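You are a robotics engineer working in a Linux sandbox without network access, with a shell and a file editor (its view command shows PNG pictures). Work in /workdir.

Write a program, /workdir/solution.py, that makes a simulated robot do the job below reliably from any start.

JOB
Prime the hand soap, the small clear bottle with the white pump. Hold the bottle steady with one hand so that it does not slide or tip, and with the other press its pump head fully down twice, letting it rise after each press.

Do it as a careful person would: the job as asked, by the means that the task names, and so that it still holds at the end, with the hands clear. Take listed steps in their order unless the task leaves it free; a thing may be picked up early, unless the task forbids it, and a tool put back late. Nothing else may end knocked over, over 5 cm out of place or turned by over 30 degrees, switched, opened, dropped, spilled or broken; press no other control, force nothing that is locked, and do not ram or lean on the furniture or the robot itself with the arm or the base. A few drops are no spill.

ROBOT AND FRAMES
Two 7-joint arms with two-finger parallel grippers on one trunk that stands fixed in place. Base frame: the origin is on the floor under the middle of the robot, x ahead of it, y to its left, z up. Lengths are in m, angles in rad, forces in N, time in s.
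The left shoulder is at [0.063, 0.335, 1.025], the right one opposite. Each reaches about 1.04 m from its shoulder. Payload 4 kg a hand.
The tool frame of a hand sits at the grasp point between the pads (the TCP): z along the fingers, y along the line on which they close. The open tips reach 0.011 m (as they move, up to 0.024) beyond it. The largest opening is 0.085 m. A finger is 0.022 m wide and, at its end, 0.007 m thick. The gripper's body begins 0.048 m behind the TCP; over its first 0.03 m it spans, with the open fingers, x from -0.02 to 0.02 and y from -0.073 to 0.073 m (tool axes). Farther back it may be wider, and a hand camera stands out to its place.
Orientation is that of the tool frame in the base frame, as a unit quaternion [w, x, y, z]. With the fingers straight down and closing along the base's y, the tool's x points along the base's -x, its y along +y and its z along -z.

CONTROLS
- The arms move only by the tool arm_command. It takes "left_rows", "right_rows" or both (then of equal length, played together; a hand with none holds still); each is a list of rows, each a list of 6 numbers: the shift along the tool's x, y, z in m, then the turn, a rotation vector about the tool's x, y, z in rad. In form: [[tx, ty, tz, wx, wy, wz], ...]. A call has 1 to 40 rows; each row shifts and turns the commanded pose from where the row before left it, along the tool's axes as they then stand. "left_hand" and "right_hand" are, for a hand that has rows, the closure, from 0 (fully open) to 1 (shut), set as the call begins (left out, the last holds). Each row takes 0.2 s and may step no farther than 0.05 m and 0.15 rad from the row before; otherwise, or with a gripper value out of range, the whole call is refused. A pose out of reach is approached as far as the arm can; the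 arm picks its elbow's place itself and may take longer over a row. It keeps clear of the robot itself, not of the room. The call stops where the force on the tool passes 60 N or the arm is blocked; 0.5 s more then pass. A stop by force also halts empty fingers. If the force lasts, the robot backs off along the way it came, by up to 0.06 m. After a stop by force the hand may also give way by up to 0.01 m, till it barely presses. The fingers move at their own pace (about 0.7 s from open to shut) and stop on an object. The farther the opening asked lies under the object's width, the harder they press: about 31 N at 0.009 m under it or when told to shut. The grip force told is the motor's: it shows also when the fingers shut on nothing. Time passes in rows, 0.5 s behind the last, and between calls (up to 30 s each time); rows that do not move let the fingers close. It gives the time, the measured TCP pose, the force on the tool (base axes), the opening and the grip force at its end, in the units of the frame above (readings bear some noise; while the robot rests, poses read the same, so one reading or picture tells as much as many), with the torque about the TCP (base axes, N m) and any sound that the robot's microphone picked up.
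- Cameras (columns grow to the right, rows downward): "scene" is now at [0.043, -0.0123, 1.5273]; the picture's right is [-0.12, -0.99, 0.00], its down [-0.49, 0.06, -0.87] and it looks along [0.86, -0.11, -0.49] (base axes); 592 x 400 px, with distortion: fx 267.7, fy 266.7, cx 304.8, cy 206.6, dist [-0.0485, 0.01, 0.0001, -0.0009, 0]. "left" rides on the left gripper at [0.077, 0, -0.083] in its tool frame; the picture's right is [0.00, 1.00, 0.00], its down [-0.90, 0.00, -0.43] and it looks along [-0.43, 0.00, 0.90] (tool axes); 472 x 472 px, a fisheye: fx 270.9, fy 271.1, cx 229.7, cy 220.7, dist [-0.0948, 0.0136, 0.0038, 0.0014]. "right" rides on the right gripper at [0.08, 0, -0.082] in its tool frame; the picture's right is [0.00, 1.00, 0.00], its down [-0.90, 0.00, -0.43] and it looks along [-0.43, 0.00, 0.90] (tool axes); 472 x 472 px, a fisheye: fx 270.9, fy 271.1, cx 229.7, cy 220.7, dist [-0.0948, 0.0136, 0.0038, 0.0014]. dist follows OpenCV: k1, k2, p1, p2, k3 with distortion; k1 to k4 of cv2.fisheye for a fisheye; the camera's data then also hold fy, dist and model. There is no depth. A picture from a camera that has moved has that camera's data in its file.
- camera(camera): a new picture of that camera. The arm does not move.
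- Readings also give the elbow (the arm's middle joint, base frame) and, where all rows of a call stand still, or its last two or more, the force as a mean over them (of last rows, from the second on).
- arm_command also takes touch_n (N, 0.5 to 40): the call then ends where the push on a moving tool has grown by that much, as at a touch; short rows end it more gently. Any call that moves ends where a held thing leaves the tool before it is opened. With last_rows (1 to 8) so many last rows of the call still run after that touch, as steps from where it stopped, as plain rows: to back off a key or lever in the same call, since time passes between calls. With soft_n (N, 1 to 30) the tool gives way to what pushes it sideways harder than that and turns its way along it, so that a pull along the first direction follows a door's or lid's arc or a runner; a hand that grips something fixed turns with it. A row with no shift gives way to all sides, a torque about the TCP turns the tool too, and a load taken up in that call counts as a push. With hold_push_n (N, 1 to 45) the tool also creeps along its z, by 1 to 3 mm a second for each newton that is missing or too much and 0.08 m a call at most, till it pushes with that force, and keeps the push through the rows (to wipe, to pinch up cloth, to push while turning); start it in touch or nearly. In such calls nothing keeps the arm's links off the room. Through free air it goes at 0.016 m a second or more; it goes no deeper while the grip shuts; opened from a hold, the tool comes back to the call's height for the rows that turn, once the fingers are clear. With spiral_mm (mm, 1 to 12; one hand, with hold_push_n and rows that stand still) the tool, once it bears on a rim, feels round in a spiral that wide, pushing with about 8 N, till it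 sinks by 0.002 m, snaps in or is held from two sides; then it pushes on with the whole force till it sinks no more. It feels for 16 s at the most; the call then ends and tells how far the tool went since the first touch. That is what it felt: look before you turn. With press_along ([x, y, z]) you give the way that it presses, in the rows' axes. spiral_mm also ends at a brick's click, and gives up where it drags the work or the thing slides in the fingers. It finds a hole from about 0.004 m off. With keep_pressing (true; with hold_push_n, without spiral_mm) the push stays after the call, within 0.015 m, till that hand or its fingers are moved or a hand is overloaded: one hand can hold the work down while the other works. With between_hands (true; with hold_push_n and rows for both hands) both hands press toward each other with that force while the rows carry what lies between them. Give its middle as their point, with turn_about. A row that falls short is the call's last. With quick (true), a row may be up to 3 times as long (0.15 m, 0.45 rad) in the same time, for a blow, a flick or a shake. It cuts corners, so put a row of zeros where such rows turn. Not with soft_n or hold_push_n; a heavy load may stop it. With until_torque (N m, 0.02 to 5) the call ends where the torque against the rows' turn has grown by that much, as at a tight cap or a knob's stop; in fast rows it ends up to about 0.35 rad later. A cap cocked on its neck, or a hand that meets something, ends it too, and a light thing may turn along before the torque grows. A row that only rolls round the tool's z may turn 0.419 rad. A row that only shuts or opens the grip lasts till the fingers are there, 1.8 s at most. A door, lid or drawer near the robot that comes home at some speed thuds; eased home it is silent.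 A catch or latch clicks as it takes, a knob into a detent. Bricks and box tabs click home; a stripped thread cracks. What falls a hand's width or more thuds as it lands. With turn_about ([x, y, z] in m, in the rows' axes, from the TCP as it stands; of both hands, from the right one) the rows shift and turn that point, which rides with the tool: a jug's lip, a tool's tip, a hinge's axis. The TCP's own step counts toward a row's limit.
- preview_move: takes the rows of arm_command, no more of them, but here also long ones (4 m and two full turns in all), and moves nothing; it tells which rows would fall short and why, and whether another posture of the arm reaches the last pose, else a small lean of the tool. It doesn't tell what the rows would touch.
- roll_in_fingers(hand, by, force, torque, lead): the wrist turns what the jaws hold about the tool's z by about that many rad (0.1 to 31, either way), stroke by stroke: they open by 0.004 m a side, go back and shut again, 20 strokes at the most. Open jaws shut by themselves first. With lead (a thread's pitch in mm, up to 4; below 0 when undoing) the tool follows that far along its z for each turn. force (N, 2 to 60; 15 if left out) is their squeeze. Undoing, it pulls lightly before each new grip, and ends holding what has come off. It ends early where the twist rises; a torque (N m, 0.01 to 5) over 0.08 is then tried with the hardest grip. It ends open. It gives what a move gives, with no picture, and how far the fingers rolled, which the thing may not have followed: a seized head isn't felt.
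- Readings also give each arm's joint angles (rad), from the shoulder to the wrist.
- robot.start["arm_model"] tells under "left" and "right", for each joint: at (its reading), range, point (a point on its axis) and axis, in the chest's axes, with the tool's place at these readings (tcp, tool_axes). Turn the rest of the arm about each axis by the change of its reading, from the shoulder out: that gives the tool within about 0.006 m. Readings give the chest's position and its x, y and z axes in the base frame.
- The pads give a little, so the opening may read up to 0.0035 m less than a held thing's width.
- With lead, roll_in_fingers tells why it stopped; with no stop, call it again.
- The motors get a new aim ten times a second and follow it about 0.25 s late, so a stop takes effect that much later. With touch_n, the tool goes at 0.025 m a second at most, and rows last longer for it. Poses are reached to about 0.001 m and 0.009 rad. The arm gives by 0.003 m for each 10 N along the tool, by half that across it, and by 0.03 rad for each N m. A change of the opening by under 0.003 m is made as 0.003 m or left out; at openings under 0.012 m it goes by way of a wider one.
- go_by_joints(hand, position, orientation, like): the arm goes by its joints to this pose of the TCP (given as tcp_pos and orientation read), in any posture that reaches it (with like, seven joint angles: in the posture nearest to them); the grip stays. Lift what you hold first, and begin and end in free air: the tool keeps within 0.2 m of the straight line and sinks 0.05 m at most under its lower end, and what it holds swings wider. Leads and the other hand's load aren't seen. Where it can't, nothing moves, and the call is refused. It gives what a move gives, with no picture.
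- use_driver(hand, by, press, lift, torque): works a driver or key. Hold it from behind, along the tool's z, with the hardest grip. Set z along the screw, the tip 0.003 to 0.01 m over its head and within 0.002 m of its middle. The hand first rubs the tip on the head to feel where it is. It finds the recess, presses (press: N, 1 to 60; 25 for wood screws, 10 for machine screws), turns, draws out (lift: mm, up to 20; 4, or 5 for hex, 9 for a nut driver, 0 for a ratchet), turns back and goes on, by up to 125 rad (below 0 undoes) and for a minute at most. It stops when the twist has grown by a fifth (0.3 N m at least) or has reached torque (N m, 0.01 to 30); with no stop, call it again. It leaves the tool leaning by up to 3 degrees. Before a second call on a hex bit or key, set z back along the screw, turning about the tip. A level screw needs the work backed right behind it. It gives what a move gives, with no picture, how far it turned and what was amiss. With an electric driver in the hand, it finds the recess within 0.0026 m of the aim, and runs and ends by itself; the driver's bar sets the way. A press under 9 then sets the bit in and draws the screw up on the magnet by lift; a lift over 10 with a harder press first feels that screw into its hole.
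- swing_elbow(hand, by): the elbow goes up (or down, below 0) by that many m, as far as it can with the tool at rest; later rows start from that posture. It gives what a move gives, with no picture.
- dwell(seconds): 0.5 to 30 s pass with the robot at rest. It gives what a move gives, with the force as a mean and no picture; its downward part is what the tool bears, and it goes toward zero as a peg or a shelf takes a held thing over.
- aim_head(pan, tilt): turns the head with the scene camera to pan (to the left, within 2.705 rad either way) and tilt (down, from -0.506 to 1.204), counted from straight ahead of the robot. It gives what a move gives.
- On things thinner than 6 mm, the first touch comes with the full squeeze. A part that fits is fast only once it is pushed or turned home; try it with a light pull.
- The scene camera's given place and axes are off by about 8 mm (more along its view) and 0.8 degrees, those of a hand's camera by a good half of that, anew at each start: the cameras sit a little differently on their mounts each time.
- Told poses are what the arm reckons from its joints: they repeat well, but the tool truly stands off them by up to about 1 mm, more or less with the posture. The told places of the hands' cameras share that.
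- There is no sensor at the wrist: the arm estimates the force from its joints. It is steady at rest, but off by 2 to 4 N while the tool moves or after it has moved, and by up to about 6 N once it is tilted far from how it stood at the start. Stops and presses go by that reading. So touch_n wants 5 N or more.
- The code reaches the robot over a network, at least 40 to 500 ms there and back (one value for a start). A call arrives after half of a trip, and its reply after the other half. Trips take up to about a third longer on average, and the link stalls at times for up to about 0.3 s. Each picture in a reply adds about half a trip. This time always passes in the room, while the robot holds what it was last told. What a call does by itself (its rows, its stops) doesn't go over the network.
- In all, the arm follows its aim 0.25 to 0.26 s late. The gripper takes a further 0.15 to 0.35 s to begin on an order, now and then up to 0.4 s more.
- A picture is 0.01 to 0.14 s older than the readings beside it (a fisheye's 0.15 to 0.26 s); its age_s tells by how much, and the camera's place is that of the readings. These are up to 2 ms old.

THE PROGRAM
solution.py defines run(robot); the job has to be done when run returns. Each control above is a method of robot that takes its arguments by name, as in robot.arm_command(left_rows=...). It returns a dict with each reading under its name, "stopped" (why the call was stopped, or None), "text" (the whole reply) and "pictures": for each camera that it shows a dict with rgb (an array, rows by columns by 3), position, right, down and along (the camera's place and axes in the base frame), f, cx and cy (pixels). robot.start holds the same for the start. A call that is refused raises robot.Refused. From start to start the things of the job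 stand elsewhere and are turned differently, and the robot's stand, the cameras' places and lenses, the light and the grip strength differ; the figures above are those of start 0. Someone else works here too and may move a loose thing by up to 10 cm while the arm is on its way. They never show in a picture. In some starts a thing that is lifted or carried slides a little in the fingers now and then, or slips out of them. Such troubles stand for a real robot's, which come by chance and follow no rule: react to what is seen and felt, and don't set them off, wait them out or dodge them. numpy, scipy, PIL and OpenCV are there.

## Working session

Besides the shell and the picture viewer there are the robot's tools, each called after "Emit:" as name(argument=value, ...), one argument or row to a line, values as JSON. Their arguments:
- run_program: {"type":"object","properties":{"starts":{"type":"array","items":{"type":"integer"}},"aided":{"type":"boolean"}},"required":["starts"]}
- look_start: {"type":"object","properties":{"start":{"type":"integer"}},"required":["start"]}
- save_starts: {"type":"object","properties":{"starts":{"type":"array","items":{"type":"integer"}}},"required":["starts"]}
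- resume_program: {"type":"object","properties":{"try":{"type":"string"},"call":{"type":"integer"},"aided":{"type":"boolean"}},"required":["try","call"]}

Start 0 reads:
t: 0.0
left_tcp_pos: [0.3642, 0.0933, 1.2554]
left_orientation: [0.001, 0.001, 1.0, 0.0]
left_contact_force: [0.0, 0.0, 0.0]
left_moment: [0.0, 0.0, 0.0]
left_gripper_width: 0.0853
left_gripper_force: 0.0
left_joint angles: [0.541, 0.246, -0.185, 0.897, 0.051, 2.002, 2.443]
left_elbow: [0.1502, 0.2819, 1.4328]
right_tcp_pos: [0.3295, -0.1815, 1.2558]
right_orientation: [0.0, 0.0, 1.0, 0.0]
right_contact_force: [0.0, 0.0, 0.0]
right_moment: [0.0, 0.0, 0.0]
right_gripper_width: 0.0853
right_gripper_force: 0.0
right_joint angles: [0.49, 0.042, -0.009, 1.138, 0.0, 1.963, 2.642]
right_elbow: [0.0779, -0.327, 1.4451]
chest position: [0.0001, -0.0, 1.0247]
chest axes: [[1.0, -0.0002, 0.0], [0.0002, 1.0, 0.0], [0.0, 0.0, 1.0]]
head pan, tilt: [-0.124, 0.513]
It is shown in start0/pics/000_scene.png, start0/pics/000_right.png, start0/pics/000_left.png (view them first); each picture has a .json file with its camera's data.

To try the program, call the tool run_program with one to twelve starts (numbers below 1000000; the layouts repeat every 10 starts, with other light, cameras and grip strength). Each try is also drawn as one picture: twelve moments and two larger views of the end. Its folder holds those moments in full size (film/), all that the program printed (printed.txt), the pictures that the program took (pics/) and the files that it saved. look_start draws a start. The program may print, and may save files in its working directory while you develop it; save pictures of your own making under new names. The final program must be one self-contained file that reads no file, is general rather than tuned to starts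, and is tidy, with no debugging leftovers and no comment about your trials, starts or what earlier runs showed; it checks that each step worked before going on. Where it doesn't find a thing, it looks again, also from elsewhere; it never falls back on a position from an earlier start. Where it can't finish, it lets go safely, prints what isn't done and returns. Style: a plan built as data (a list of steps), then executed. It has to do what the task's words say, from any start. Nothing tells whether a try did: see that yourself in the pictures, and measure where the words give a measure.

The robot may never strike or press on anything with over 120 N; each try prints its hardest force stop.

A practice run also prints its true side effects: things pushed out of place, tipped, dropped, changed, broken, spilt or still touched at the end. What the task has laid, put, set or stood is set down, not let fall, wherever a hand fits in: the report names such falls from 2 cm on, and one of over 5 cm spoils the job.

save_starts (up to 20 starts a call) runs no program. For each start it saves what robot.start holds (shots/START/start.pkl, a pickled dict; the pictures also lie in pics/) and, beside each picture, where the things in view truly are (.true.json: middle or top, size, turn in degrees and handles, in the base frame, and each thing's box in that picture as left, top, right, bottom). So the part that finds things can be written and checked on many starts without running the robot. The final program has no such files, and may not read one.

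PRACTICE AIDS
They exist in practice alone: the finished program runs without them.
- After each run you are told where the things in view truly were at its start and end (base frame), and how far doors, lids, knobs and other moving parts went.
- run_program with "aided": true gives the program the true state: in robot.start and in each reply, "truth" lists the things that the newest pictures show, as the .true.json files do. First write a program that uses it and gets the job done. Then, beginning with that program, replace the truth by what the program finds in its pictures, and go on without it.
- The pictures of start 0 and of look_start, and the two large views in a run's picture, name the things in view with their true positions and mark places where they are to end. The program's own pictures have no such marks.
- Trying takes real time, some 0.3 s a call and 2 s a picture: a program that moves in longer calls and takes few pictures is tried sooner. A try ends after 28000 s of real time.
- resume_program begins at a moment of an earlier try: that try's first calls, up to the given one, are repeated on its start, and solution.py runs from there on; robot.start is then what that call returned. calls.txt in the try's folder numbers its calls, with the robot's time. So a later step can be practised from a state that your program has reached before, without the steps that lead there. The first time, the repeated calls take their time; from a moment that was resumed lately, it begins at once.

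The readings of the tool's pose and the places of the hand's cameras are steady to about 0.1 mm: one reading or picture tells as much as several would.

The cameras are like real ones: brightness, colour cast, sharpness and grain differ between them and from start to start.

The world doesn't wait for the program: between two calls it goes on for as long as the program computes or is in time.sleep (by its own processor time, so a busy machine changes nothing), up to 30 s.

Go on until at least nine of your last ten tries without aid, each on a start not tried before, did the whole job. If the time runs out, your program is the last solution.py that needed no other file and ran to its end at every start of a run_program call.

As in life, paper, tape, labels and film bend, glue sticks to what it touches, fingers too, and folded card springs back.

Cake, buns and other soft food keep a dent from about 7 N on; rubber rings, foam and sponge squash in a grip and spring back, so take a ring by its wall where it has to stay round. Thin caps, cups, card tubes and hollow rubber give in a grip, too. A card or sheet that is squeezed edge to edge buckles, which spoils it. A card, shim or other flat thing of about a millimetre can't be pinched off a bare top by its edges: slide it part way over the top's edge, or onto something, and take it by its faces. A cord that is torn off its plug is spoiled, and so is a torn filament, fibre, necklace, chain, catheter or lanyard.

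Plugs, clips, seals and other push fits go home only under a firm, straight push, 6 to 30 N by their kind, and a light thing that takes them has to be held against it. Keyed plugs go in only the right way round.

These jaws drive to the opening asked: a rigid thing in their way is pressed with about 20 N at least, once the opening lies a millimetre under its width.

```bash
cd /workdir; ls -laR . | head -50; for f in start0/pics/*.json; do echo $f; cat $f; echo; done; nproc; python3 -c "import cv2, numpy, scipy; print(cv2.__version__, numpy.__version__, scipy.__version__)"; pip list 2>/dev/null | head -50
```

```text
.:
total 16
drwxr-xr-x  4 agent agent 4096 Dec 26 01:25 .
drwxr-xr-x 22 root  root  4096 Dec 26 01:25 ..
drwxr-xr-x  2 agent agent 4096 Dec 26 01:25 pics
drwxr-xr-x  3 agent agent 4096 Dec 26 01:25 start0

./pics:
total 8
drwxr-xr-x 2 agent agent 4096 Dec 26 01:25 .
drwxr-xr-x 4 agent agent 4096 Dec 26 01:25 ..

./start0:
total 12
drwxr-xr-x 3 agent agent 4096 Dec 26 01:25 .
drwxr-xr-x 4 agent agent 4096 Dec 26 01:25 ..
drwxr-xr-x 2 agent agent 4096 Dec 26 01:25 pics

./start0/pics:
total 1024
drwxr-xr-x 2 agent agent   4096 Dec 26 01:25 .
drwxr-xr-x 3 agent agent   4096 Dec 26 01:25 ..
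-rw-r--r-- 1 agent agent    272 Jan  1  1970 000_left.json
-rw-r--r-- 1 agent agent 342471 Jan  1  1970 000_left.png
-rw-r--r-- 1 agent agent    273 Jan  1  1970 000_right.json
-rw-r--r-- 1 agent agent 294180 Jan  1  1970 000_right.png
-rw-r--r-- 1 agent agent    276 Jan  1  1970 000_scene.json
-rw-r--r-- 1 agent agent 385520 Jan  1  1970 000_scene.png
start0/pics/000_left.json
{"position": [0.2874, 0.0941, 1.3381], "right": [-0.0001, 1.0, 0.0013], "down": [0.9022, -0.0005, 0.4314], "along": [0.4314, 0.0012, -0.9022], "f": 270.9, "cx": 229.7, "cy": 220.7, "fy": 271.1, "dist": [-0.0948, 0.0136, 0.0038, 0.0014], "model": "fisheye", "age_s": 0.202}
start0/pics/000_right.json
{"position": [0.2508, -0.1821, 1.3381], "right": [-0.0003, 1.0, 0.0011], "down": [0.9028, -0.0001, 0.4301], "along": [0.4301, 0.0012, -0.9028], "f": 270.9, "cx": 229.7, "cy": 220.7, "fy": 271.1, "dist": [-0.0948, 0.0136, 0.0038, 0.0014], "model": "fisheye", "age_s": 0.237}
start0/pics/000_scene.json
{"position": [0.043, -0.0123, 1.5273], "right": [-0.1238, -0.9923, 0.0], "down": [-0.4874, 0.0608, -0.8711], "along": [0.8644, -0.1078, -0.4911], "f": 267.7, "cx": 304.8, "cy": 206.6, "fy": 266.7, "dist": [-0.0485, 0.01, 0.0001, -0.0009, 0], "model": "radial", "age_s": 0.066}
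2
4.12.0 2.3.5 1.16.1
```

View /workdir/start0/pics/000_scene.png

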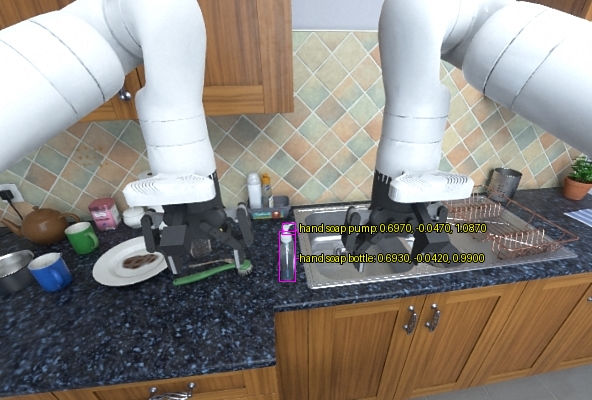

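View /workdir/start0/pics/000_right.png

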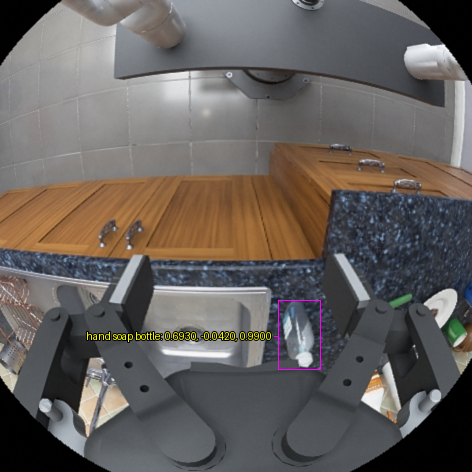

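View /workdir/start0/pics/000_left.png

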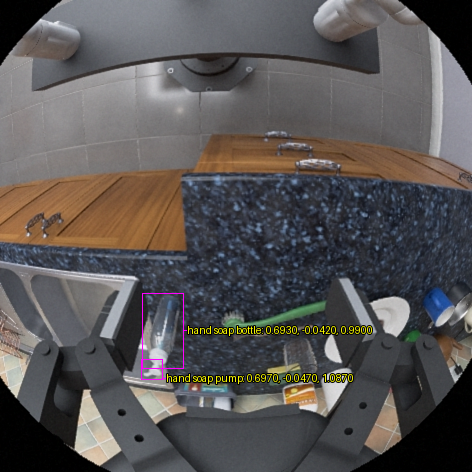

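Emit:
save_starts(
  starts=[0,1,2,3,4,5,6,7,8,9,10,11,12,13,14,15,16,17,18,19],
)

```text
shots/0: start.pkl, pics/000_scene.true.json, pics/000_right.true.json, pics/000_left.true.json
shots/1: start.pkl, pics/000_scene.true.json, pics/000_right.true.json, pics/000_left.true.json
shots/2: start.pkl, pics/000_scene.true.json, pics/000_right.true.json, pics/000_left.true.json
shots/3: start.pkl, pics/000_scene.true.json, pics/000_right.true.json, pics/000_left.true.json
shots/4: start.pkl, pics/000_scene.true.json, pics/000_right.true.json, pics/000_left.true.json
shots/5: start.pkl, pics/000_scene.true.json, pics/000_right.true.json, pics/000_left.true.json
shots/6: start.pkl, pics/000_scene.true.json, pics/000_right.true.json, pics/000_left.true.json
shots/7: start.pkl, pics/000_scene.true.json, pics/000_right.true.json, pics/000_left.true.json
shots/8: start.pkl, pics/000_scene.true.json, pics/000_right.true.json, pics/000_left.true.json
shots/9: start.pkl, pics/000_scene.true.json, pics/000_right.true.json, pics/000_left.true.json
shots/10: start.pkl, pics/000_scene.true.json, pics/000_right.true.json, pics/000_left.true.json
shots/11: start.pkl, pics/000_scene.true.json, pics/000_right.true.json, pics/000_left.true.json
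shots/12: start.pkl, pics/000_scene.true.json, pics/000_right.true.json, pics/000_left.true.json
shots/13: start.pkl, pics/000_scene.true.json, pics/000_right.true.json, pics/000_left.true.json
shots/14: start.pkl, pics/000_scene.true.json, pics/000_right.true.json, pics/000_left.true.json
shots/15: start.pkl, pics/000_scene.true.json, pics/000_right.true.json, pics/000_left.true.json
shots/16: start.pkl, pics/000_scene.true.json, pics/000_right.true.json, pics/000_left.true.json
shots/17: start.pkl, pics/000_scene.true.json, pics/000_right.true.json, pics/000_left.true.json
shots/18: start.pkl, pics/000_scene.true.json, pics/000_right.true.json, pics/000_left.true.json
shots/19: start.pkl, pics/000_scene.true.json, pics/000_right.true.json, pics/000_left.true.json
```

```bash
cd /workdir; mkdir -p tmp; python3 -c "
import pickle, numpy as np, cv2, json
ims=[]
for i in range(10):
    s=pickle.load(open(f'shots/{i}/start.pkl','rb'))
    im=s['pictures']['scene']['rgb'][:,:,::-1].copy()
    b=json.load(open(f'shots/{i}/pics/000_scene.true.json'))['things'][0]['box']
    cv2.rectangle(im,(b[0]-4,b[1]-14),(b[2]+4,b[3]+4),(255,0,255),1)
    cv2.putText(im,str(i),(10,30),0,1,(0,0,255),2)
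    ims.append(im)
    print(i,s['left_tcp_pos'],s['right_tcp_pos'],s['head pan, tilt'],s['chest position'],s['chest axes'],s['pictures']['scene']['position'],s['pictures']['scene']['f'],s['pictures']['left']['f'], s['left_orientation'])
cv2.imwrite('tmp/a.png',np.vstack([np.hstack(ims[0:3]),np.hstack(ims[3:6])]))
cv2.imwrite('tmp/b.png',np.vstack([np.hstack(ims[6:8]),np.hstack(ims[8:10])]))
"; python3 -c "
import importlib
for m in ['torch','sklearn','skimage','matplotlib','numba','mujoco','jax']:
    try: importlib.import_module(m); print(m,'ok')
    except Exception as e: print(m,'no')
"; which gcc g++ cc
```

```text
0 [0.3642, 0.0933, 1.2554] [0.3295, -0.1815, 1.2558] [-0.124, 0.513] [0.0001, -0.0, 1.0247] [[1.0, -0.0002, 0.0], [0.0002, 1.0, 0.0], [0.0, 0.0, 1.0]] [ 0.043  -0.0123  1.5273] 267.7 270.9 [0.001, 0.001, 1.0, 0.0]
1 [0.3165, 0.2029, 1.2559] [0.366, -0.0867, 1.2556] [-0.157, 0.922] [-0.0, -0.0001, 1.0249] [[1.0, -0.0002, 0.0], [0.0002, 1.0, 0.0], [0.0, 0.0, 1.0]] [ 0.0237 -0.0127  1.4898] 333.4 270.9 [0.0, 0.001, 1.0, 0.0]
2 [0.362, 0.1033, 1.2557] [0.3241, -0.1906, 1.2562] [-0.333, 0.616] [-0.0, 0.0, 1.0249] [[1.0, -0.0002, 0.0], [0.0002, 1.0, 0.0], [0.0, 0.0, 1.0]] [ 0.0352 -0.0316  1.5172] 328.6 270.9 [0.0, 0.0, 1.0, 0.0]
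3 [0.3329, 0.1755, 1.2557] [0.3522, -0.1324, 1.2563] [0.346, 0.855] [0.0, 0.0001, 1.0246] [[1.0, -0.0002, 0.0], [0.0002, 1.0, 0.0], [0.0, 0.0, 1.0]] [0.0237 0.0286 1.4954] 249.0 270.9 [0.0, -0.001, 1.0, 0.0]
4 [0.3375, 0.1662, 1.2559] [0.3491, -0.1431, 1.2553] [0.197, 0.677] [0.0, 0.0002, 1.0248] [[1.0, -0.0002, 0.0], [0.0002, 1.0, 0.0], [0.0, 0.0, 1.0]] [0.0362 0.0185 1.5113] 263.0 270.9 [0.0, 0.0, 1.0, 0.0]
5 [0.3578, 0.1132, 1.255] [0.3318, -0.1766, 1.2559] [0.223, 0.705] [0.0001, -0.0, 1.0247] [[1.0, -0.0002, 0.0], [0.0002, 1.0, 0.0], [0.0, 0.0, 1.0]] [0.0344 0.0205 1.5087] 286.3 270.9 [-0.001, -0.001, 1.0, 0.002]
6 [0.3689, 0.074, 1.2556] [0.3084, -0.2159, 1.2554] [-0.086, 0.543] [0.0, -0.0001, 1.0247] [[1.0, -0.0002, 0.0], [0.0002, 1.0, 0.0], [0.0, 0.0, 1.0]] [ 0.0426 -0.0084  1.5244] 279.4 270.9 [0.0, 0.0, 1.0, 0.0]
7 [0.3314, 0.1772, 1.2557] [0.3651, -0.09, 1.2554] [-0.161, 0.644] [0.0, -0.0, 1.0251] [[1.0, 0.0, 0.0], [0.0, 1.0, 0.0], [0.0, 0.0, 1.0]] [ 0.0381 -0.0153  1.5145] 328.5 270.9 [0.001, 0.0, 1.0, -0.001]
8 [0.3547, 0.1252, 1.2557] [0.3442, -0.1499, 1.256] [-0.356, 0.819] [0.0, -0.0001, 1.0247] [[1.0, -0.0002, 0.0], [0.0002, 1.0, 0.0], [0.0, 0.0, 1.0]] [ 0.0255 -0.0303  1.4986] 302.5 270.9 [0.001, 0.001, 1.0, 0.0]
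9 [0.3395, 0.1616, 1.2558] [0.3694, -0.0671, 1.256] [0.199, 0.764] [-0.0001, 0.0001, 1.0248] [[1.0, -0.0002, 0.0], [0.0002, 1.0, 0.0], [0.0, 0.0, 1.0]] [0.032  0.0178 1.5032] 317.4 270.9 [0.0, 0.0, 1.0, 0.0]
torch no
sklearn no
skimage no
matplotlib no
numba no
mujoco ok
jax nowhich: no gcc in (/usr/local/sbin:/usr/local/bin:/usr/sbin:/usr/bin:/sbin:/bin)
which: no g++ in (/usr/local/sbin:/usr/local/bin:/usr/sbin:/usr/bin:/sbin:/bin)
which: no cc in (/usr/local/sbin:/usr/local/bin:/usr/sbin:/usr/bin:/sbin:/bin)
```

View /workdir/tmp/a.png

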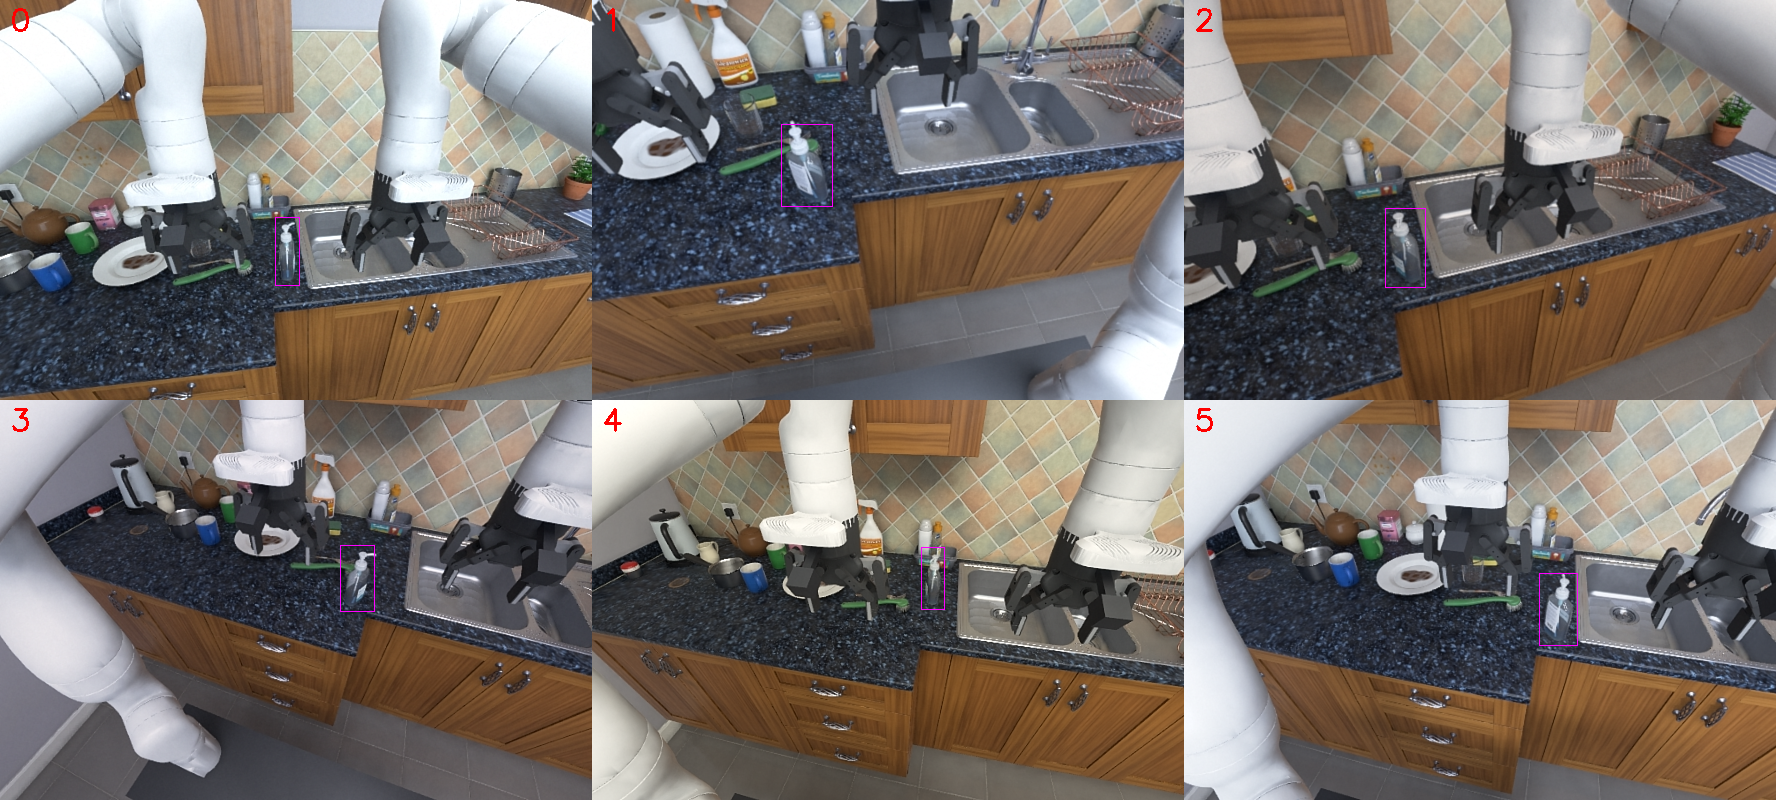

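View /workdir/tmp/b.png

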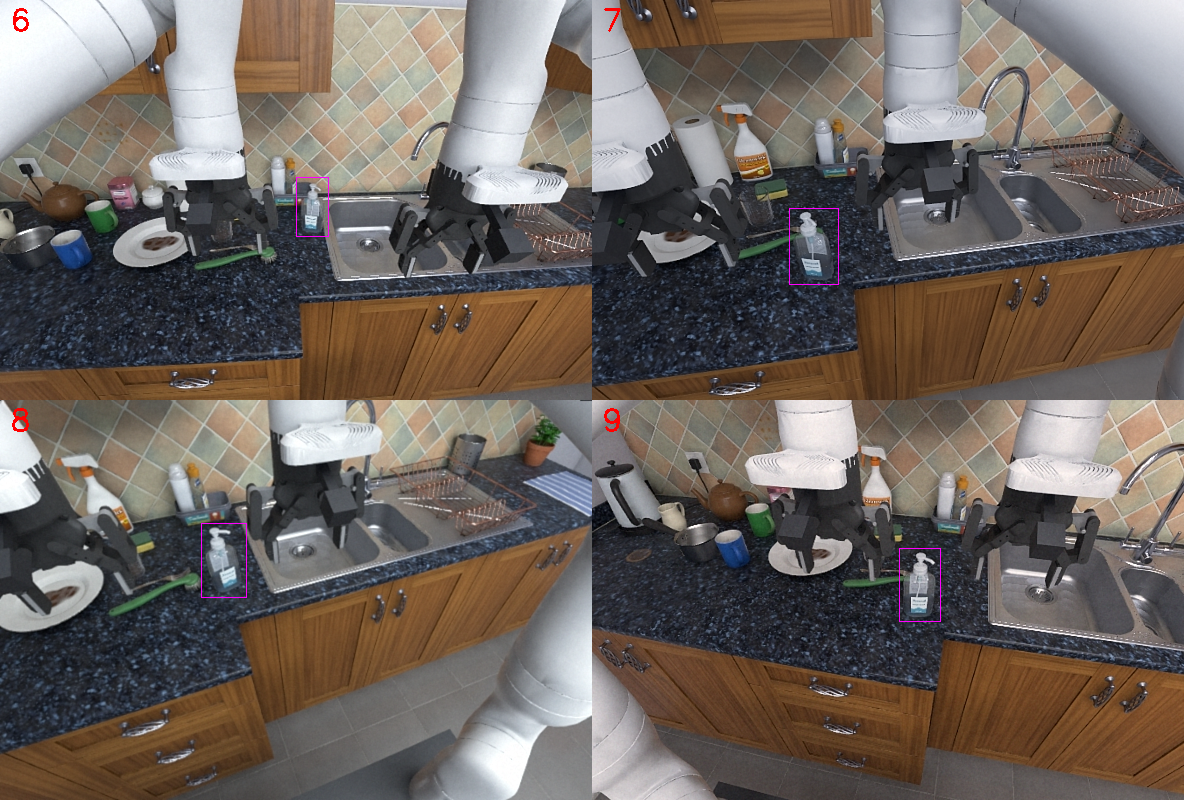

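```bash
cd /workdir; cat > lib0.py <<'EOF'
import numpy as np, pickle
from scipy.spatial.transform import Rotation as Rot
def rot_of(q): return Rot.from_quat([q[1],q[2],q[3],q[0]]).as_matrix()
def quat_of(R):
    x,y,z,w=Rot.from_matrix(R).as_quat(); return [float(w),float(x),float(y),float(z)]
def tool_axes(az,pitch):
    z=np.array([np.cos(az)*np.cos(pitch),np.sin(az)*np.cos(pitch),-np.sin(pitch)])
    x=np.array([np.cos(az)*np.sin(pitch),np.sin(az)*np.sin(pitch),np.cos(pitch)])
    return np.column_stack([x,np.cross(z,x),z])
def rows_to(p0,R0,p1,R1,step=0.04,turn=0.12):
    w=Rot.from_matrix(R0.T@R1).as_rotvec()
    n=max(1,int(np.ceil(max(np.linalg.norm(p1-p0)/step,np.linalg.norm(w)/turn))))
    rows=[];R=R0
    for i in range(n):
        rows.append([*map(float,R.T@(p1-p0)/n),*map(float,w/n)])
        R=R@Rot.from_rotvec(w/n).as_matrix()
    return rows
EOF
cat lib0.py > solution.py; cat >> solution.py <<'EOF'
def run(robot):
    s=robot.start
    print(s['truth'])
    b=[t for t in s['truth'] if t['name']=='hand soap bottle'][0] if isinstance(s['truth'],list) else s['truth']['things'][0]
    c=np.array(b['centre']); shots=[]
    r=robot.arm_command(left_rows=[[0,0,0,0,0,0]])
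    print(r['text']); print(r.keys(), r['pictures'].keys())
    print(robot.preview_move(left_rows=[[0,0,0.1,0,0,0]]))
    print(robot.preview_move(left_rows=[[-1,0,0.1,0,0,0]]))
    r=robot.go_by_joints(hand='left',position=[0.35,0.45,1.25],orientation=quat_of(tool_axes(-0.3,0.9)))
    print(r['text'])
    for az,pitch,d,dz in [(0.5,0.6,0.22,0.05),(0.5,0.3,0.15,0.0),(0.5,0.1,0.08,0.02),(0.9,0.1,0.08,0.02),(1.3,0.1,0.08,0.02),(1.57,0.1,0.08,0.02),(1.57,0.1,0.08,0.06),(1.2,0.6,0.10,0.08),(1.0,1.1,0.07,0.1),(0.4,0.4,0.15,0.05),(0.0,0.1,0.09,0.02)]:
        R=tool_axes(az,pitch); p=c+[0,0,dz]-d*R[:,2]
        try:
            if len(shots)==0: r=robot.go_by_joints(hand='right',position=p.tolist(),orientation=quat_of(R))
            else: r=robot.arm_command(right_rows=rows_to(np.array(r['right_tcp_pos']),rot_of(r['right_orientation']),p,R))
        except robot.Refused as e:
            print('refused',e); continue
        print(az,pitch,r['stopped'],np.round(np.array(r['right_tcp_pos'])-p,4),r['right_joint angles'],r['right_elbow'],list(r['pictures']))
        q=robot.camera(camera='right'); shots.append({k:v for k,v in q.items()})
    print(q['text'])
    pickle.dump(shots,open('shots.pkl','wb'))
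EOF
```

```text
(no output)
```

Emit:
run_program(
  starts=[0],
  aided=true,
)

```text
start 0: the program ran to its end; ended at 35 s after 26 calls; force stops 0; side effects: none; picture: runs/002_start0/film.png
truly, at the start (base frame, m): hand soap bottle middle [0.693, -0.042, 0.99], turned 170.0 degrees; hand soap pump middle [0.697, -0.047, 1.087], slid to -0.0 (shut 0.0, open 0.01)
truly, at the end (base frame, m): hand soap bottle middle [0.693, -0.042, 0.99], turned 170.0 degrees; hand soap pump middle [0.697, -0.047, 1.087], slid to -0.0 (shut 0.0, open 0.01); dish brush middle [0.71, 0.195, 0.93], turned -82.0 degrees; fork middle [0.775, 0.195, 0.921], turned -87.0 degrees; tumbler middle [0.85, 0.265, 0.956], turned -90.0 degrees; cutlery drawer middle [0.639, 0.281, 0.774], slid to 0.0 (shut 0.0, open 0.42)
truly, parts that move: hand soap pump slides from 0 (shut) to 10 (open) mm: -0 at the start, -0 to -0 on the way, -0 at the end; cutlery drawer slides from 0 (shut) to 420 (open) mm: 0 at the start, 0 to 0 on the way, 0 at the end; flip top turns from 0 (shut) to 150 (open) degrees: -0 at the start, -0 to -0 on the way, -0 at the end
by 0.922 m and 0.017 rad; no clear posture reaches the last pose from here)', 'truth': [{'name': 'hand soap bottle', 'centre': [0.693, -0.042, 0.99], 'size': [0.082, 0.046, 0.16], 'yaw': 170.0, 'tilt': 0, 'foot_top_z': [0.91, 1.07]}, {'name': 'hand soap pump', 'centre': [0.697, -0.047, 1.087], 'handles': [[0.693, -0.042, 1.095]], 'moves': 'slides', 'axis': [0.0, 0.0, -1.0], 'now': -0.0, 'shut_open': [0.0, 0.01]}], 'pictures': {}}
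t: 5.8
left_tcp_pos: [0.3496, 0.4502, 1.2496]
left_orientation: [0.049, 0.934, -0.14, 0.325]
left_contact_force: [2.0, -1.8, -1.3]
left_moment: [0.19, 0.09, 0.34]
left_gripper_width: 0.0853
left_gripper_force: 0.1
left_joint angles: [-0.661, -0.264, 0.241, 1.632, -0.555, 1.504, 1.164]
left_elbow: [-0.0291, 0.2679, 1.431]
right_tcp_pos: [0.3295, -0.1815, 1.2558]
right_orientation: [0.0, 0.0, 1.0, 0.0]
right_contact_force: [1.5, 0.0, -0.2]
right_moment: [-0.05, 0.21, 0.08]
right_gripper_width: 0.0853
right_gripper_force: 0.1
right_joint angles: [0.49, 0.042, -0.009, 1.138, 0.0, 1.963, 2.641]
right_elbow: [0.0779, -0.327, 1.4451]
chest position: [0.0001, -0.0, 1.0247]
chest axes: [[1.0, 0.0, 0.0], [0.0, 1.0, 0.0], [0.0, 0.0, 1.0]]
head pan, tilt: [-0.124, 0.513]
0.5 0.6 None [ 0.      0.0004 -0.    ] [-0.347, -0.082, -0.586, 1.981, -0.761, 0.358, 0.846] [0.0221, -0.3232, 1.4441] []
0.5 0.3 None [0.0001 0.     0.0005] [0.297, 0.354, -0.009, 2.417, -2.908, 0.906, 3.053] [0.2009, -0.2931, 1.4198] []
0.5 0.1 None [-0.0006 -0.0001 -0.0005] [0.436, 0.654, 0.136, 2.321, -2.96, 1.314, 3.028] [0.295, -0.2259, 1.3578] []
0.9 0.1 None [ 0.0003  0.0003 -0.0003] [0.154, 0.733, 0.274, 2.056, -2.171, 1.41, 2.733] [0.34, -0.2921, 1.3361] []
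1.3 0.1 None [-0.0004  0.0001  0.0003] [0.003, 0.911, 0.286, 1.529, -1.721, 1.6, 2.398] [0.3939, -0.334, 1.2809] []
1.57 0.1 None [ 0.0002 -0.0004 -0.0005] [-0.051, 1.101, 0.255, 1.045, -1.587, 1.775, 2.162] [0.4348, -0.355, 1.214] []
1.57 0.1 None [ 0.0003 -0.0003  0.0003] [-0.056, 1.042, 0.243, 1.033, -1.583, 1.775, 2.086] [0.4232, -0.3561, 1.2361] []
1.2 0.6 None [-0.0003 -0.0001  0.    ] [0.251, 0.552, 0.527, 1.351, -1.283, 1.358, 1.742] [0.278, -0.2808, 1.382] []
1.0 1.1 None [ 0.0011 -0.0008  0.0003] [0.518, 0.686, 0.744, 0.73, -0.843, 1.562, 0.913] [0.298, -0.203, 1.348] []
0.4 0.4 None [-0.0005  0.0004 -0.0008] [1.602, 0.297, 1.396, 2.271, -2.515, 0.494, 2.367] [0.067, -0.201, 1.425] []
0.0 0.1 None [0.0002 0.0004 0.0001] [1.717, 1.384, 1.534, 2.143, -3.061, 0.412, 1.674] [0.011, 0.0819, 1.0959] []
taken
```

```bash
cd /workdir; ls runs/002_start0 runs/002_start0/*/; cat runs/002_start0/calls.txt | cut -c1-200 | head -8; head -c 3500 runs/002_start0/printed.txt; python3 -c "
import pickle,cv2,numpy as np
sh=pickle.load(open('runs/002_start0/shots.pkl','rb'))
print(sh[0].keys())
ims=[s['pictures']['right']['rgb'][:,:,::-1] for s in sh]
ims+= [ims[0]*0]*(12-len(ims))
cv2.imwrite('tmp/a.png',np.vstack([np.hstack(ims[i:i+4]) for i in (0,4,8)]))
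"
```

```text
runs/002_start0:
calls.txt
film
film.png
pics
printed.txt
shots.pkl
solution.py

runs/002_start0/film/:
00_0s.png
01_6s.png
02_6s.png
03_12s.png
04_18s.png
05_18s.png
06_23s.png
07_23s.png
08_29s.png
09_34s.png
10_34s.png
11_35s.png

runs/002_start0/pics/:
000_left.json
000_left.png
000_right.json
000_right.png
000_scene.json
000_scene.png
008_right.json
008_right.png
010_right.json
010_right.png
013_right.json
013_right.png
015_right.json
015_right.png
017_right.json
017_right.png
020_right.json
020_right.png
022_right.json
022_right.png
024_right.json
024_right.png
027_right.json
027_right.png
029_right.json
029_right.png
032_right.json
032_right.png
1 0.8 s arm_command
2 1.0 s preview_move
3 1.2 s preview_move
4 5.8 s go_by_joints
5 11.8 s go_by_joints
6 12.0 s camera
7 16.2 s arm_command
8 16.4 s camera
[{'name': 'hand soap bottle', 'centre': [0.693, -0.042, 0.99], 'size': [0.082, 0.046, 0.16], 'yaw': 170.0, 'tilt': 0, 'foot_top_z': [0.91, 1.07]}, {'name': 'hand soap pump', 'centre': [0.697, -0.047, 1.087], 'handles': [[0.693, -0.042, 1.095]], 'moves': 'slides', 'axis': [0.0, 0.0, -1.0], 'now': -0.0, 'shut_open': [0.0, 0.01]}]
t: 0.8
left_tcp_pos: [0.3641, 0.0934, 1.2554]
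left_orientation: [0.001, 0.0, 1.0, 0.0]
left_contact_force: [-0.3, 0.0, 0.1]
left_mean force: [-0.18, -0.03, -0.04]
left_moment: [0.04, -0.03, 0.0]
left_gripper_width: 0.0853
left_gripper_force: 0.2
left_joint angles: [0.541, 0.246, -0.185, 0.897, 0.051, 2.002, 2.443]
left_elbow: [0.1502, 0.2819, 1.4328]
right_tcp_pos: [0.3296, -0.1814, 1.2558]
right_orientation: [0.0, 0.0, 1.0, 0.0]
right_contact_force: [0.2, -0.1, -0.2]
right_mean force: [0.11, -0.09, -0.02]
right_moment: [0.03, 0.06, 0.0]
right_gripper_width: 0.0853
right_gripper_force: 0.0
right_joint angles: [0.49, 0.042, -0.009, 1.138, 0.0, 1.963, 2.642]
right_elbow: [0.0779, -0.327, 1.4451]
left joints allow a turn about the tool's z of: [0.698, -5.76]
chest position: [0.0001, -0.0, 1.0247]
chest axes: [[1.0, 0.0, 0.0], [0.0, 1.0, 0.0], [0.0, 0.0, 1.0]]
head pan, tilt: [-0.124, 0.513]
dict_keys(['stopped', 'text', 't', 'left_tcp_pos', 'left_orientation', 'left_contact_force', 'left_mean force', 'left_moment', 'left_gripper_width', 'left_gripper_force', 'left_joint angles', 'left_elbow', 'right_tcp_pos', 'right_orientation', 'right_contact_force', 'right_mean force', 'right_moment', 'right_gripper_width', 'right_gripper_force', 'right_joint angles', 'right_elbow', "left joints allow a turn about the tool's z of", 'chest position', 'chest axes', 'head pan, tilt', 'truth', 'pictures']) dict_keys([])
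{'stopped': None, 'text': 'every row is in reach', 'every row is in reach': '', 'truth': [{'name': 'hand soap bottle', 'centre': [0.693, -0.042, 0.99], 'size': [0.082, 0.046, 0.16], 'yaw': 170.0, 'tilt': 0, 'foot_top_z': [0.91, 1.07]}, {'name': 'hand soap pump', 'centre': [0.697, -0.047, 1.087], 'handles': [[0.693, -0.042, 1.095]], 'moves': 'slides', 'axis': [0.0, 0.0, -1.0], 'now': -0.0, 'shut_open': [0.0, 0.01]}], 'pictures': {}}
{'stopped': None, 'text': 'left hand would fall short: row 1 (row 1: joint 6 at its end (1 is at the shoulder); short by 0.922 m and 0.017 rad; no clear posture reaches the last pose from here)', 'left hand would fall short': 'row 1 (row 1: joint 6 at its end (1 is at the shoulder); short by 0.922 m and 0.017 rad; no clear posture reaches the last pose from here)', 'truth': [{'name': 'hand soap bottle', 'centre': [0.693, -0.042, 0.99], 'size': [0.082, 0.046, 0.16], 'yaw': 170.0, 'tilt': 0, 'foot_top_z': [0.91, 1.07]}, {'name': 'hand soap pump', 'centre': [0.697, -0.047, 1.087], 'handles': [[0.693, -0.042, 1.095]], 'moves': 'slides', 'axis': [0.0, 0.0, -1.0], 'now': -0.0, 'shut_open': [0.0, 0.01]}], 'pictures': {}}
t: 5.8
left_tcp_pos: [0.3496, 0.4502, 1.2496]
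left_orientation: [0.049, 0.934, -0.14, 0.325]
left_contact_force: [2.0, -1.8, -1.3]
left_moment: [0.19, 0.09, 0.34]
left_gripper_width: 0.0853
left_gripper_force: 0.1
left_joint angles: [-0.661, -0.264, 0.241, 1.632, -0.555, 1.504, 1.164]
left_elbow: [-0.0291, 0.2679, 1.431]
right_tcp_pos: [0.3295, -0.1815, 1.2558]
right_orientation: [0.0, 0.0, 1.0, 0.0]
right_contact_force: [1.5, 0.0, -0.2]
right_moment: [-0.05, 0.21, 0.08]
right_gripper_width: 0.0853
right_gripper_force: 0.1
right_joint angles: [0.49, 0.042, -0.009, 1.138, 0.0, 1.96dict_keys(['stopped', 'text', 'taken', 'truth', 'pictures'])
```

View /workdir/tmp/a.png

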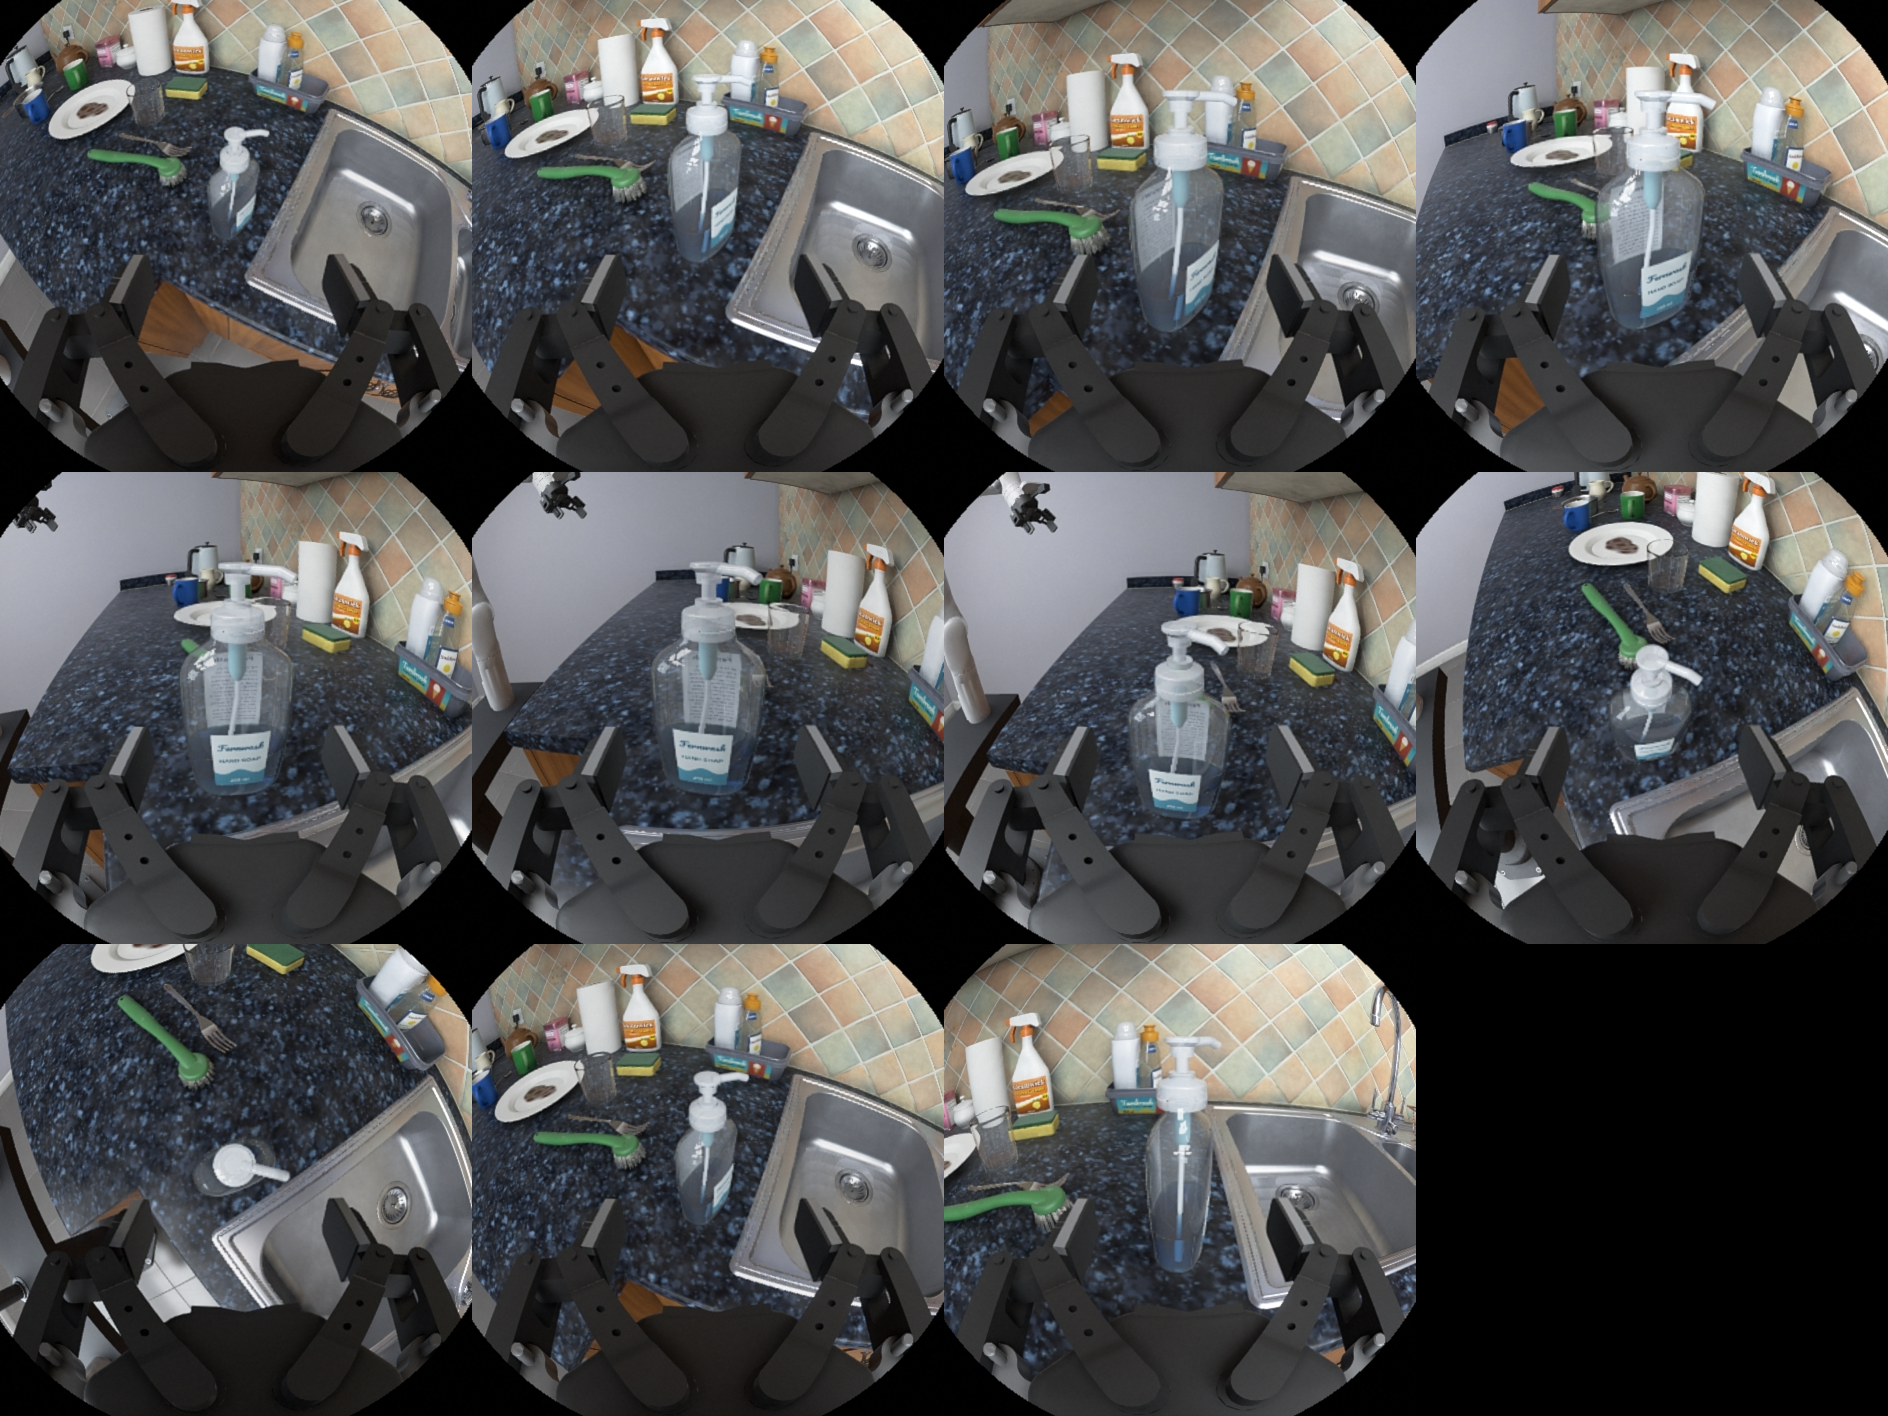

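View /workdir/runs/002_start0/film.png

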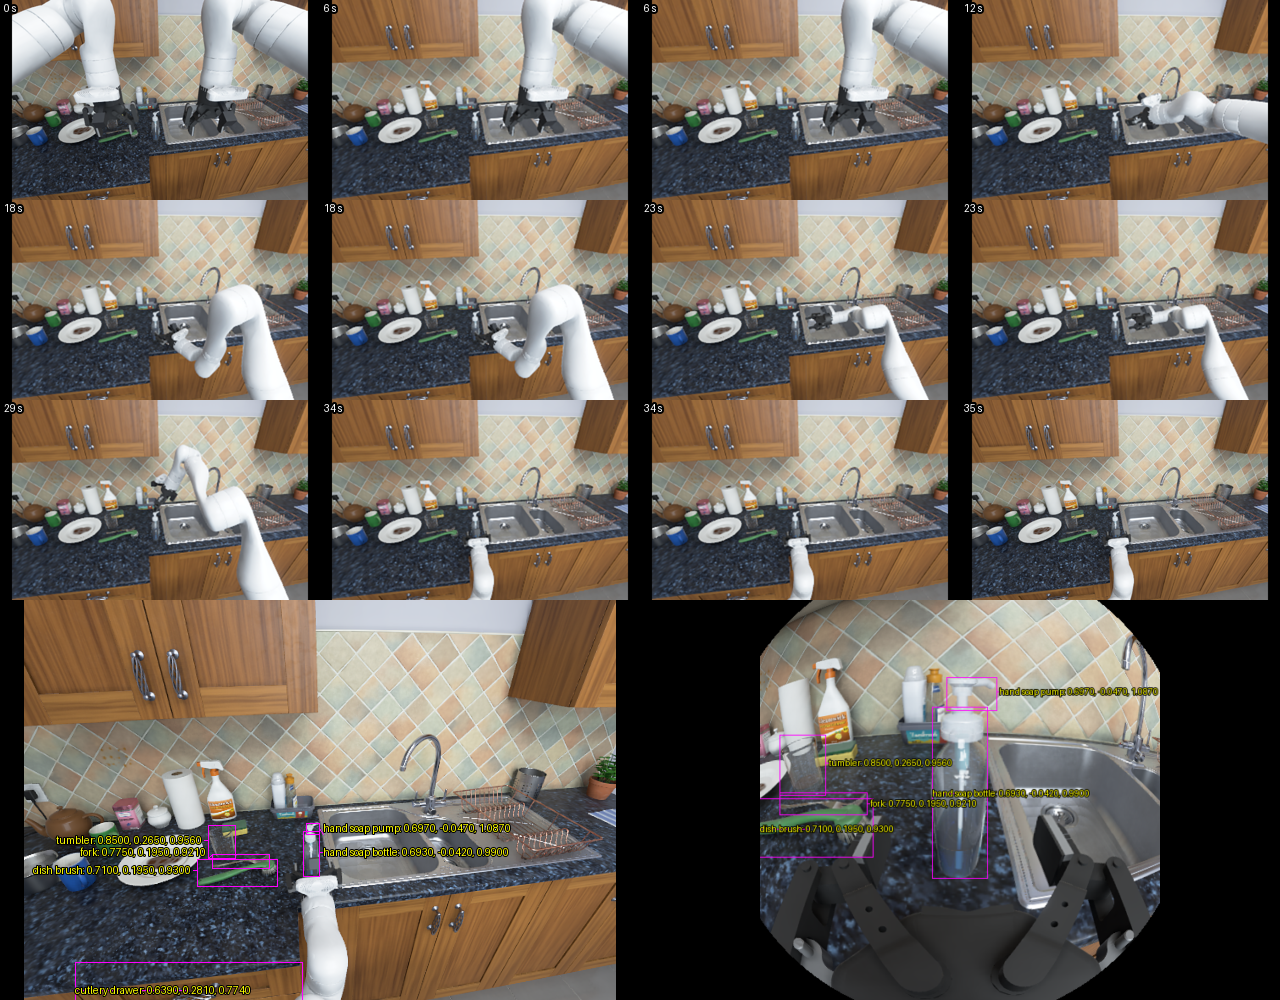

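```bash
cd /workdir; cat > geo.py <<'EOF'
import numpy as np, cv2
def project(pic, P):
    d=np.asarray(P,float)-pic['position']
    x,y,z=d@pic['right'],d@pic['down'],d@pic['along']
    k=pic['dist']
    if pic['model']=='fisheye':
        r=np.hypot(x,y)+1e-12; t=np.arctan2(r,z); t2=t*t
        s=t*(1+t2*(k[0]+t2*(k[1]+t2*(k[2]+t2*k[3]))))/r
        u,v=x*s,y*s
    else:
        a,b=x/z,y/z; r2=a*a+b*b; s=1+r2*(k[0]+r2*(k[1]+r2*k[4]))
        u=a*s+2*k[2]*a*b+k[3]*(r2+2*a*a); v=b*s+k[2]*(r2+2*b*b)+2*k[3]*a*b
    return np.stack([pic['f']*u+pic['cx'],pic['fy']*v+pic['cy']],-1)
def plane_view(pic,o,ex,ey,xr,yr,res):
    xs=np.arange(xr[0],xr[1],res); ys=np.arange(yr[0],yr[1],res)
    P=o+xs[None,:,None]*ex+ys[:,None,None]*ey
    uv=project(pic,P).astype(np.float32)
    return cv2.remap(pic['rgb'],uv[...,0],uv[...,1],cv2.INTER_CUBIC)
def grid(im,xr,yr,res,step=0.01):
    im=im[:,:,::-1].copy(); o=im.copy()
    for x in np.arange(np.ceil(xr[0]/step)*step,xr[1],step):
        c=int(round((x-xr[0])/res)); cv2.line(o,(c,0),(c,im.shape[0]),(0,255,255) if abs(x)>1e-6 else (0,0,255),1); cv2.putText(im,f'{x*1000:.0f}',(c-8,10),0,0.35,(0,0,255))
    for y in np.arange(np.ceil(yr[0]/step)*step,yr[1],step):
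        c=int(round((y-yr[0])/res)); cv2.line(o,(0,c),(im.shape[1],c),(0,255,255) if abs(y)>1e-6 else (0,0,255),1); cv2.putText(im,f'{y*1000:.0f}',(0,c),0,0.35,(0,0,255))
    return cv2.addWeighted(im,0.8,o,0.2,0)
EOF
python3 -c "
import pickle,cv2,numpy as np
from geo import *
sh=pickle.load(open('runs/002_start0/shots.pkl','rb'))
c=np.array([0.693,-0.042,1.095]); out=[]
for i in (4,5,10,2):
    p=sh[i]['pictures']['right']; d=c-p['position']; d[2]=0; d/=np.linalg.norm(d)
    print(p['position'],np.degrees(np.arctan2(d[1],d[0])))
    ex=np.array([d[1],-d[0],0]); xr=(-.055,.055); yr=(-.015,.205)
    out.append(grid(plane_view(p,c,ex,np.array([0,0,-1.]),xr,yr,.00025),xr,yr,.00025))
cv2.imwrite('tmp/a.png',np.hstack(out))
out=[]
for i in (8,7,0):
    p=sh[i]['pictures']['right']; xr=(-.06,.06)
    y=np.radians(170); u=np.array([np.cos(y),np.sin(y),0]); v=np.array([np.sin(y),-np.cos(y),0])
    out.append(grid(plane_view(p,c,u,v,xr,xr,.00025),xr,xr,.00025))
cv2.imwrite('tmp/b.png',np.hstack(out))
"
```

```text
[ 0.6535 -0.19    1.1066] 75.05653576999771
[ 0.6933 -0.1957  1.1058] 90.11183286939367
[ 0.5313 -0.0419  1.1074] -0.0354333779893257
[ 0.559  -0.1156  1.1056] 28.777955725297943
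```

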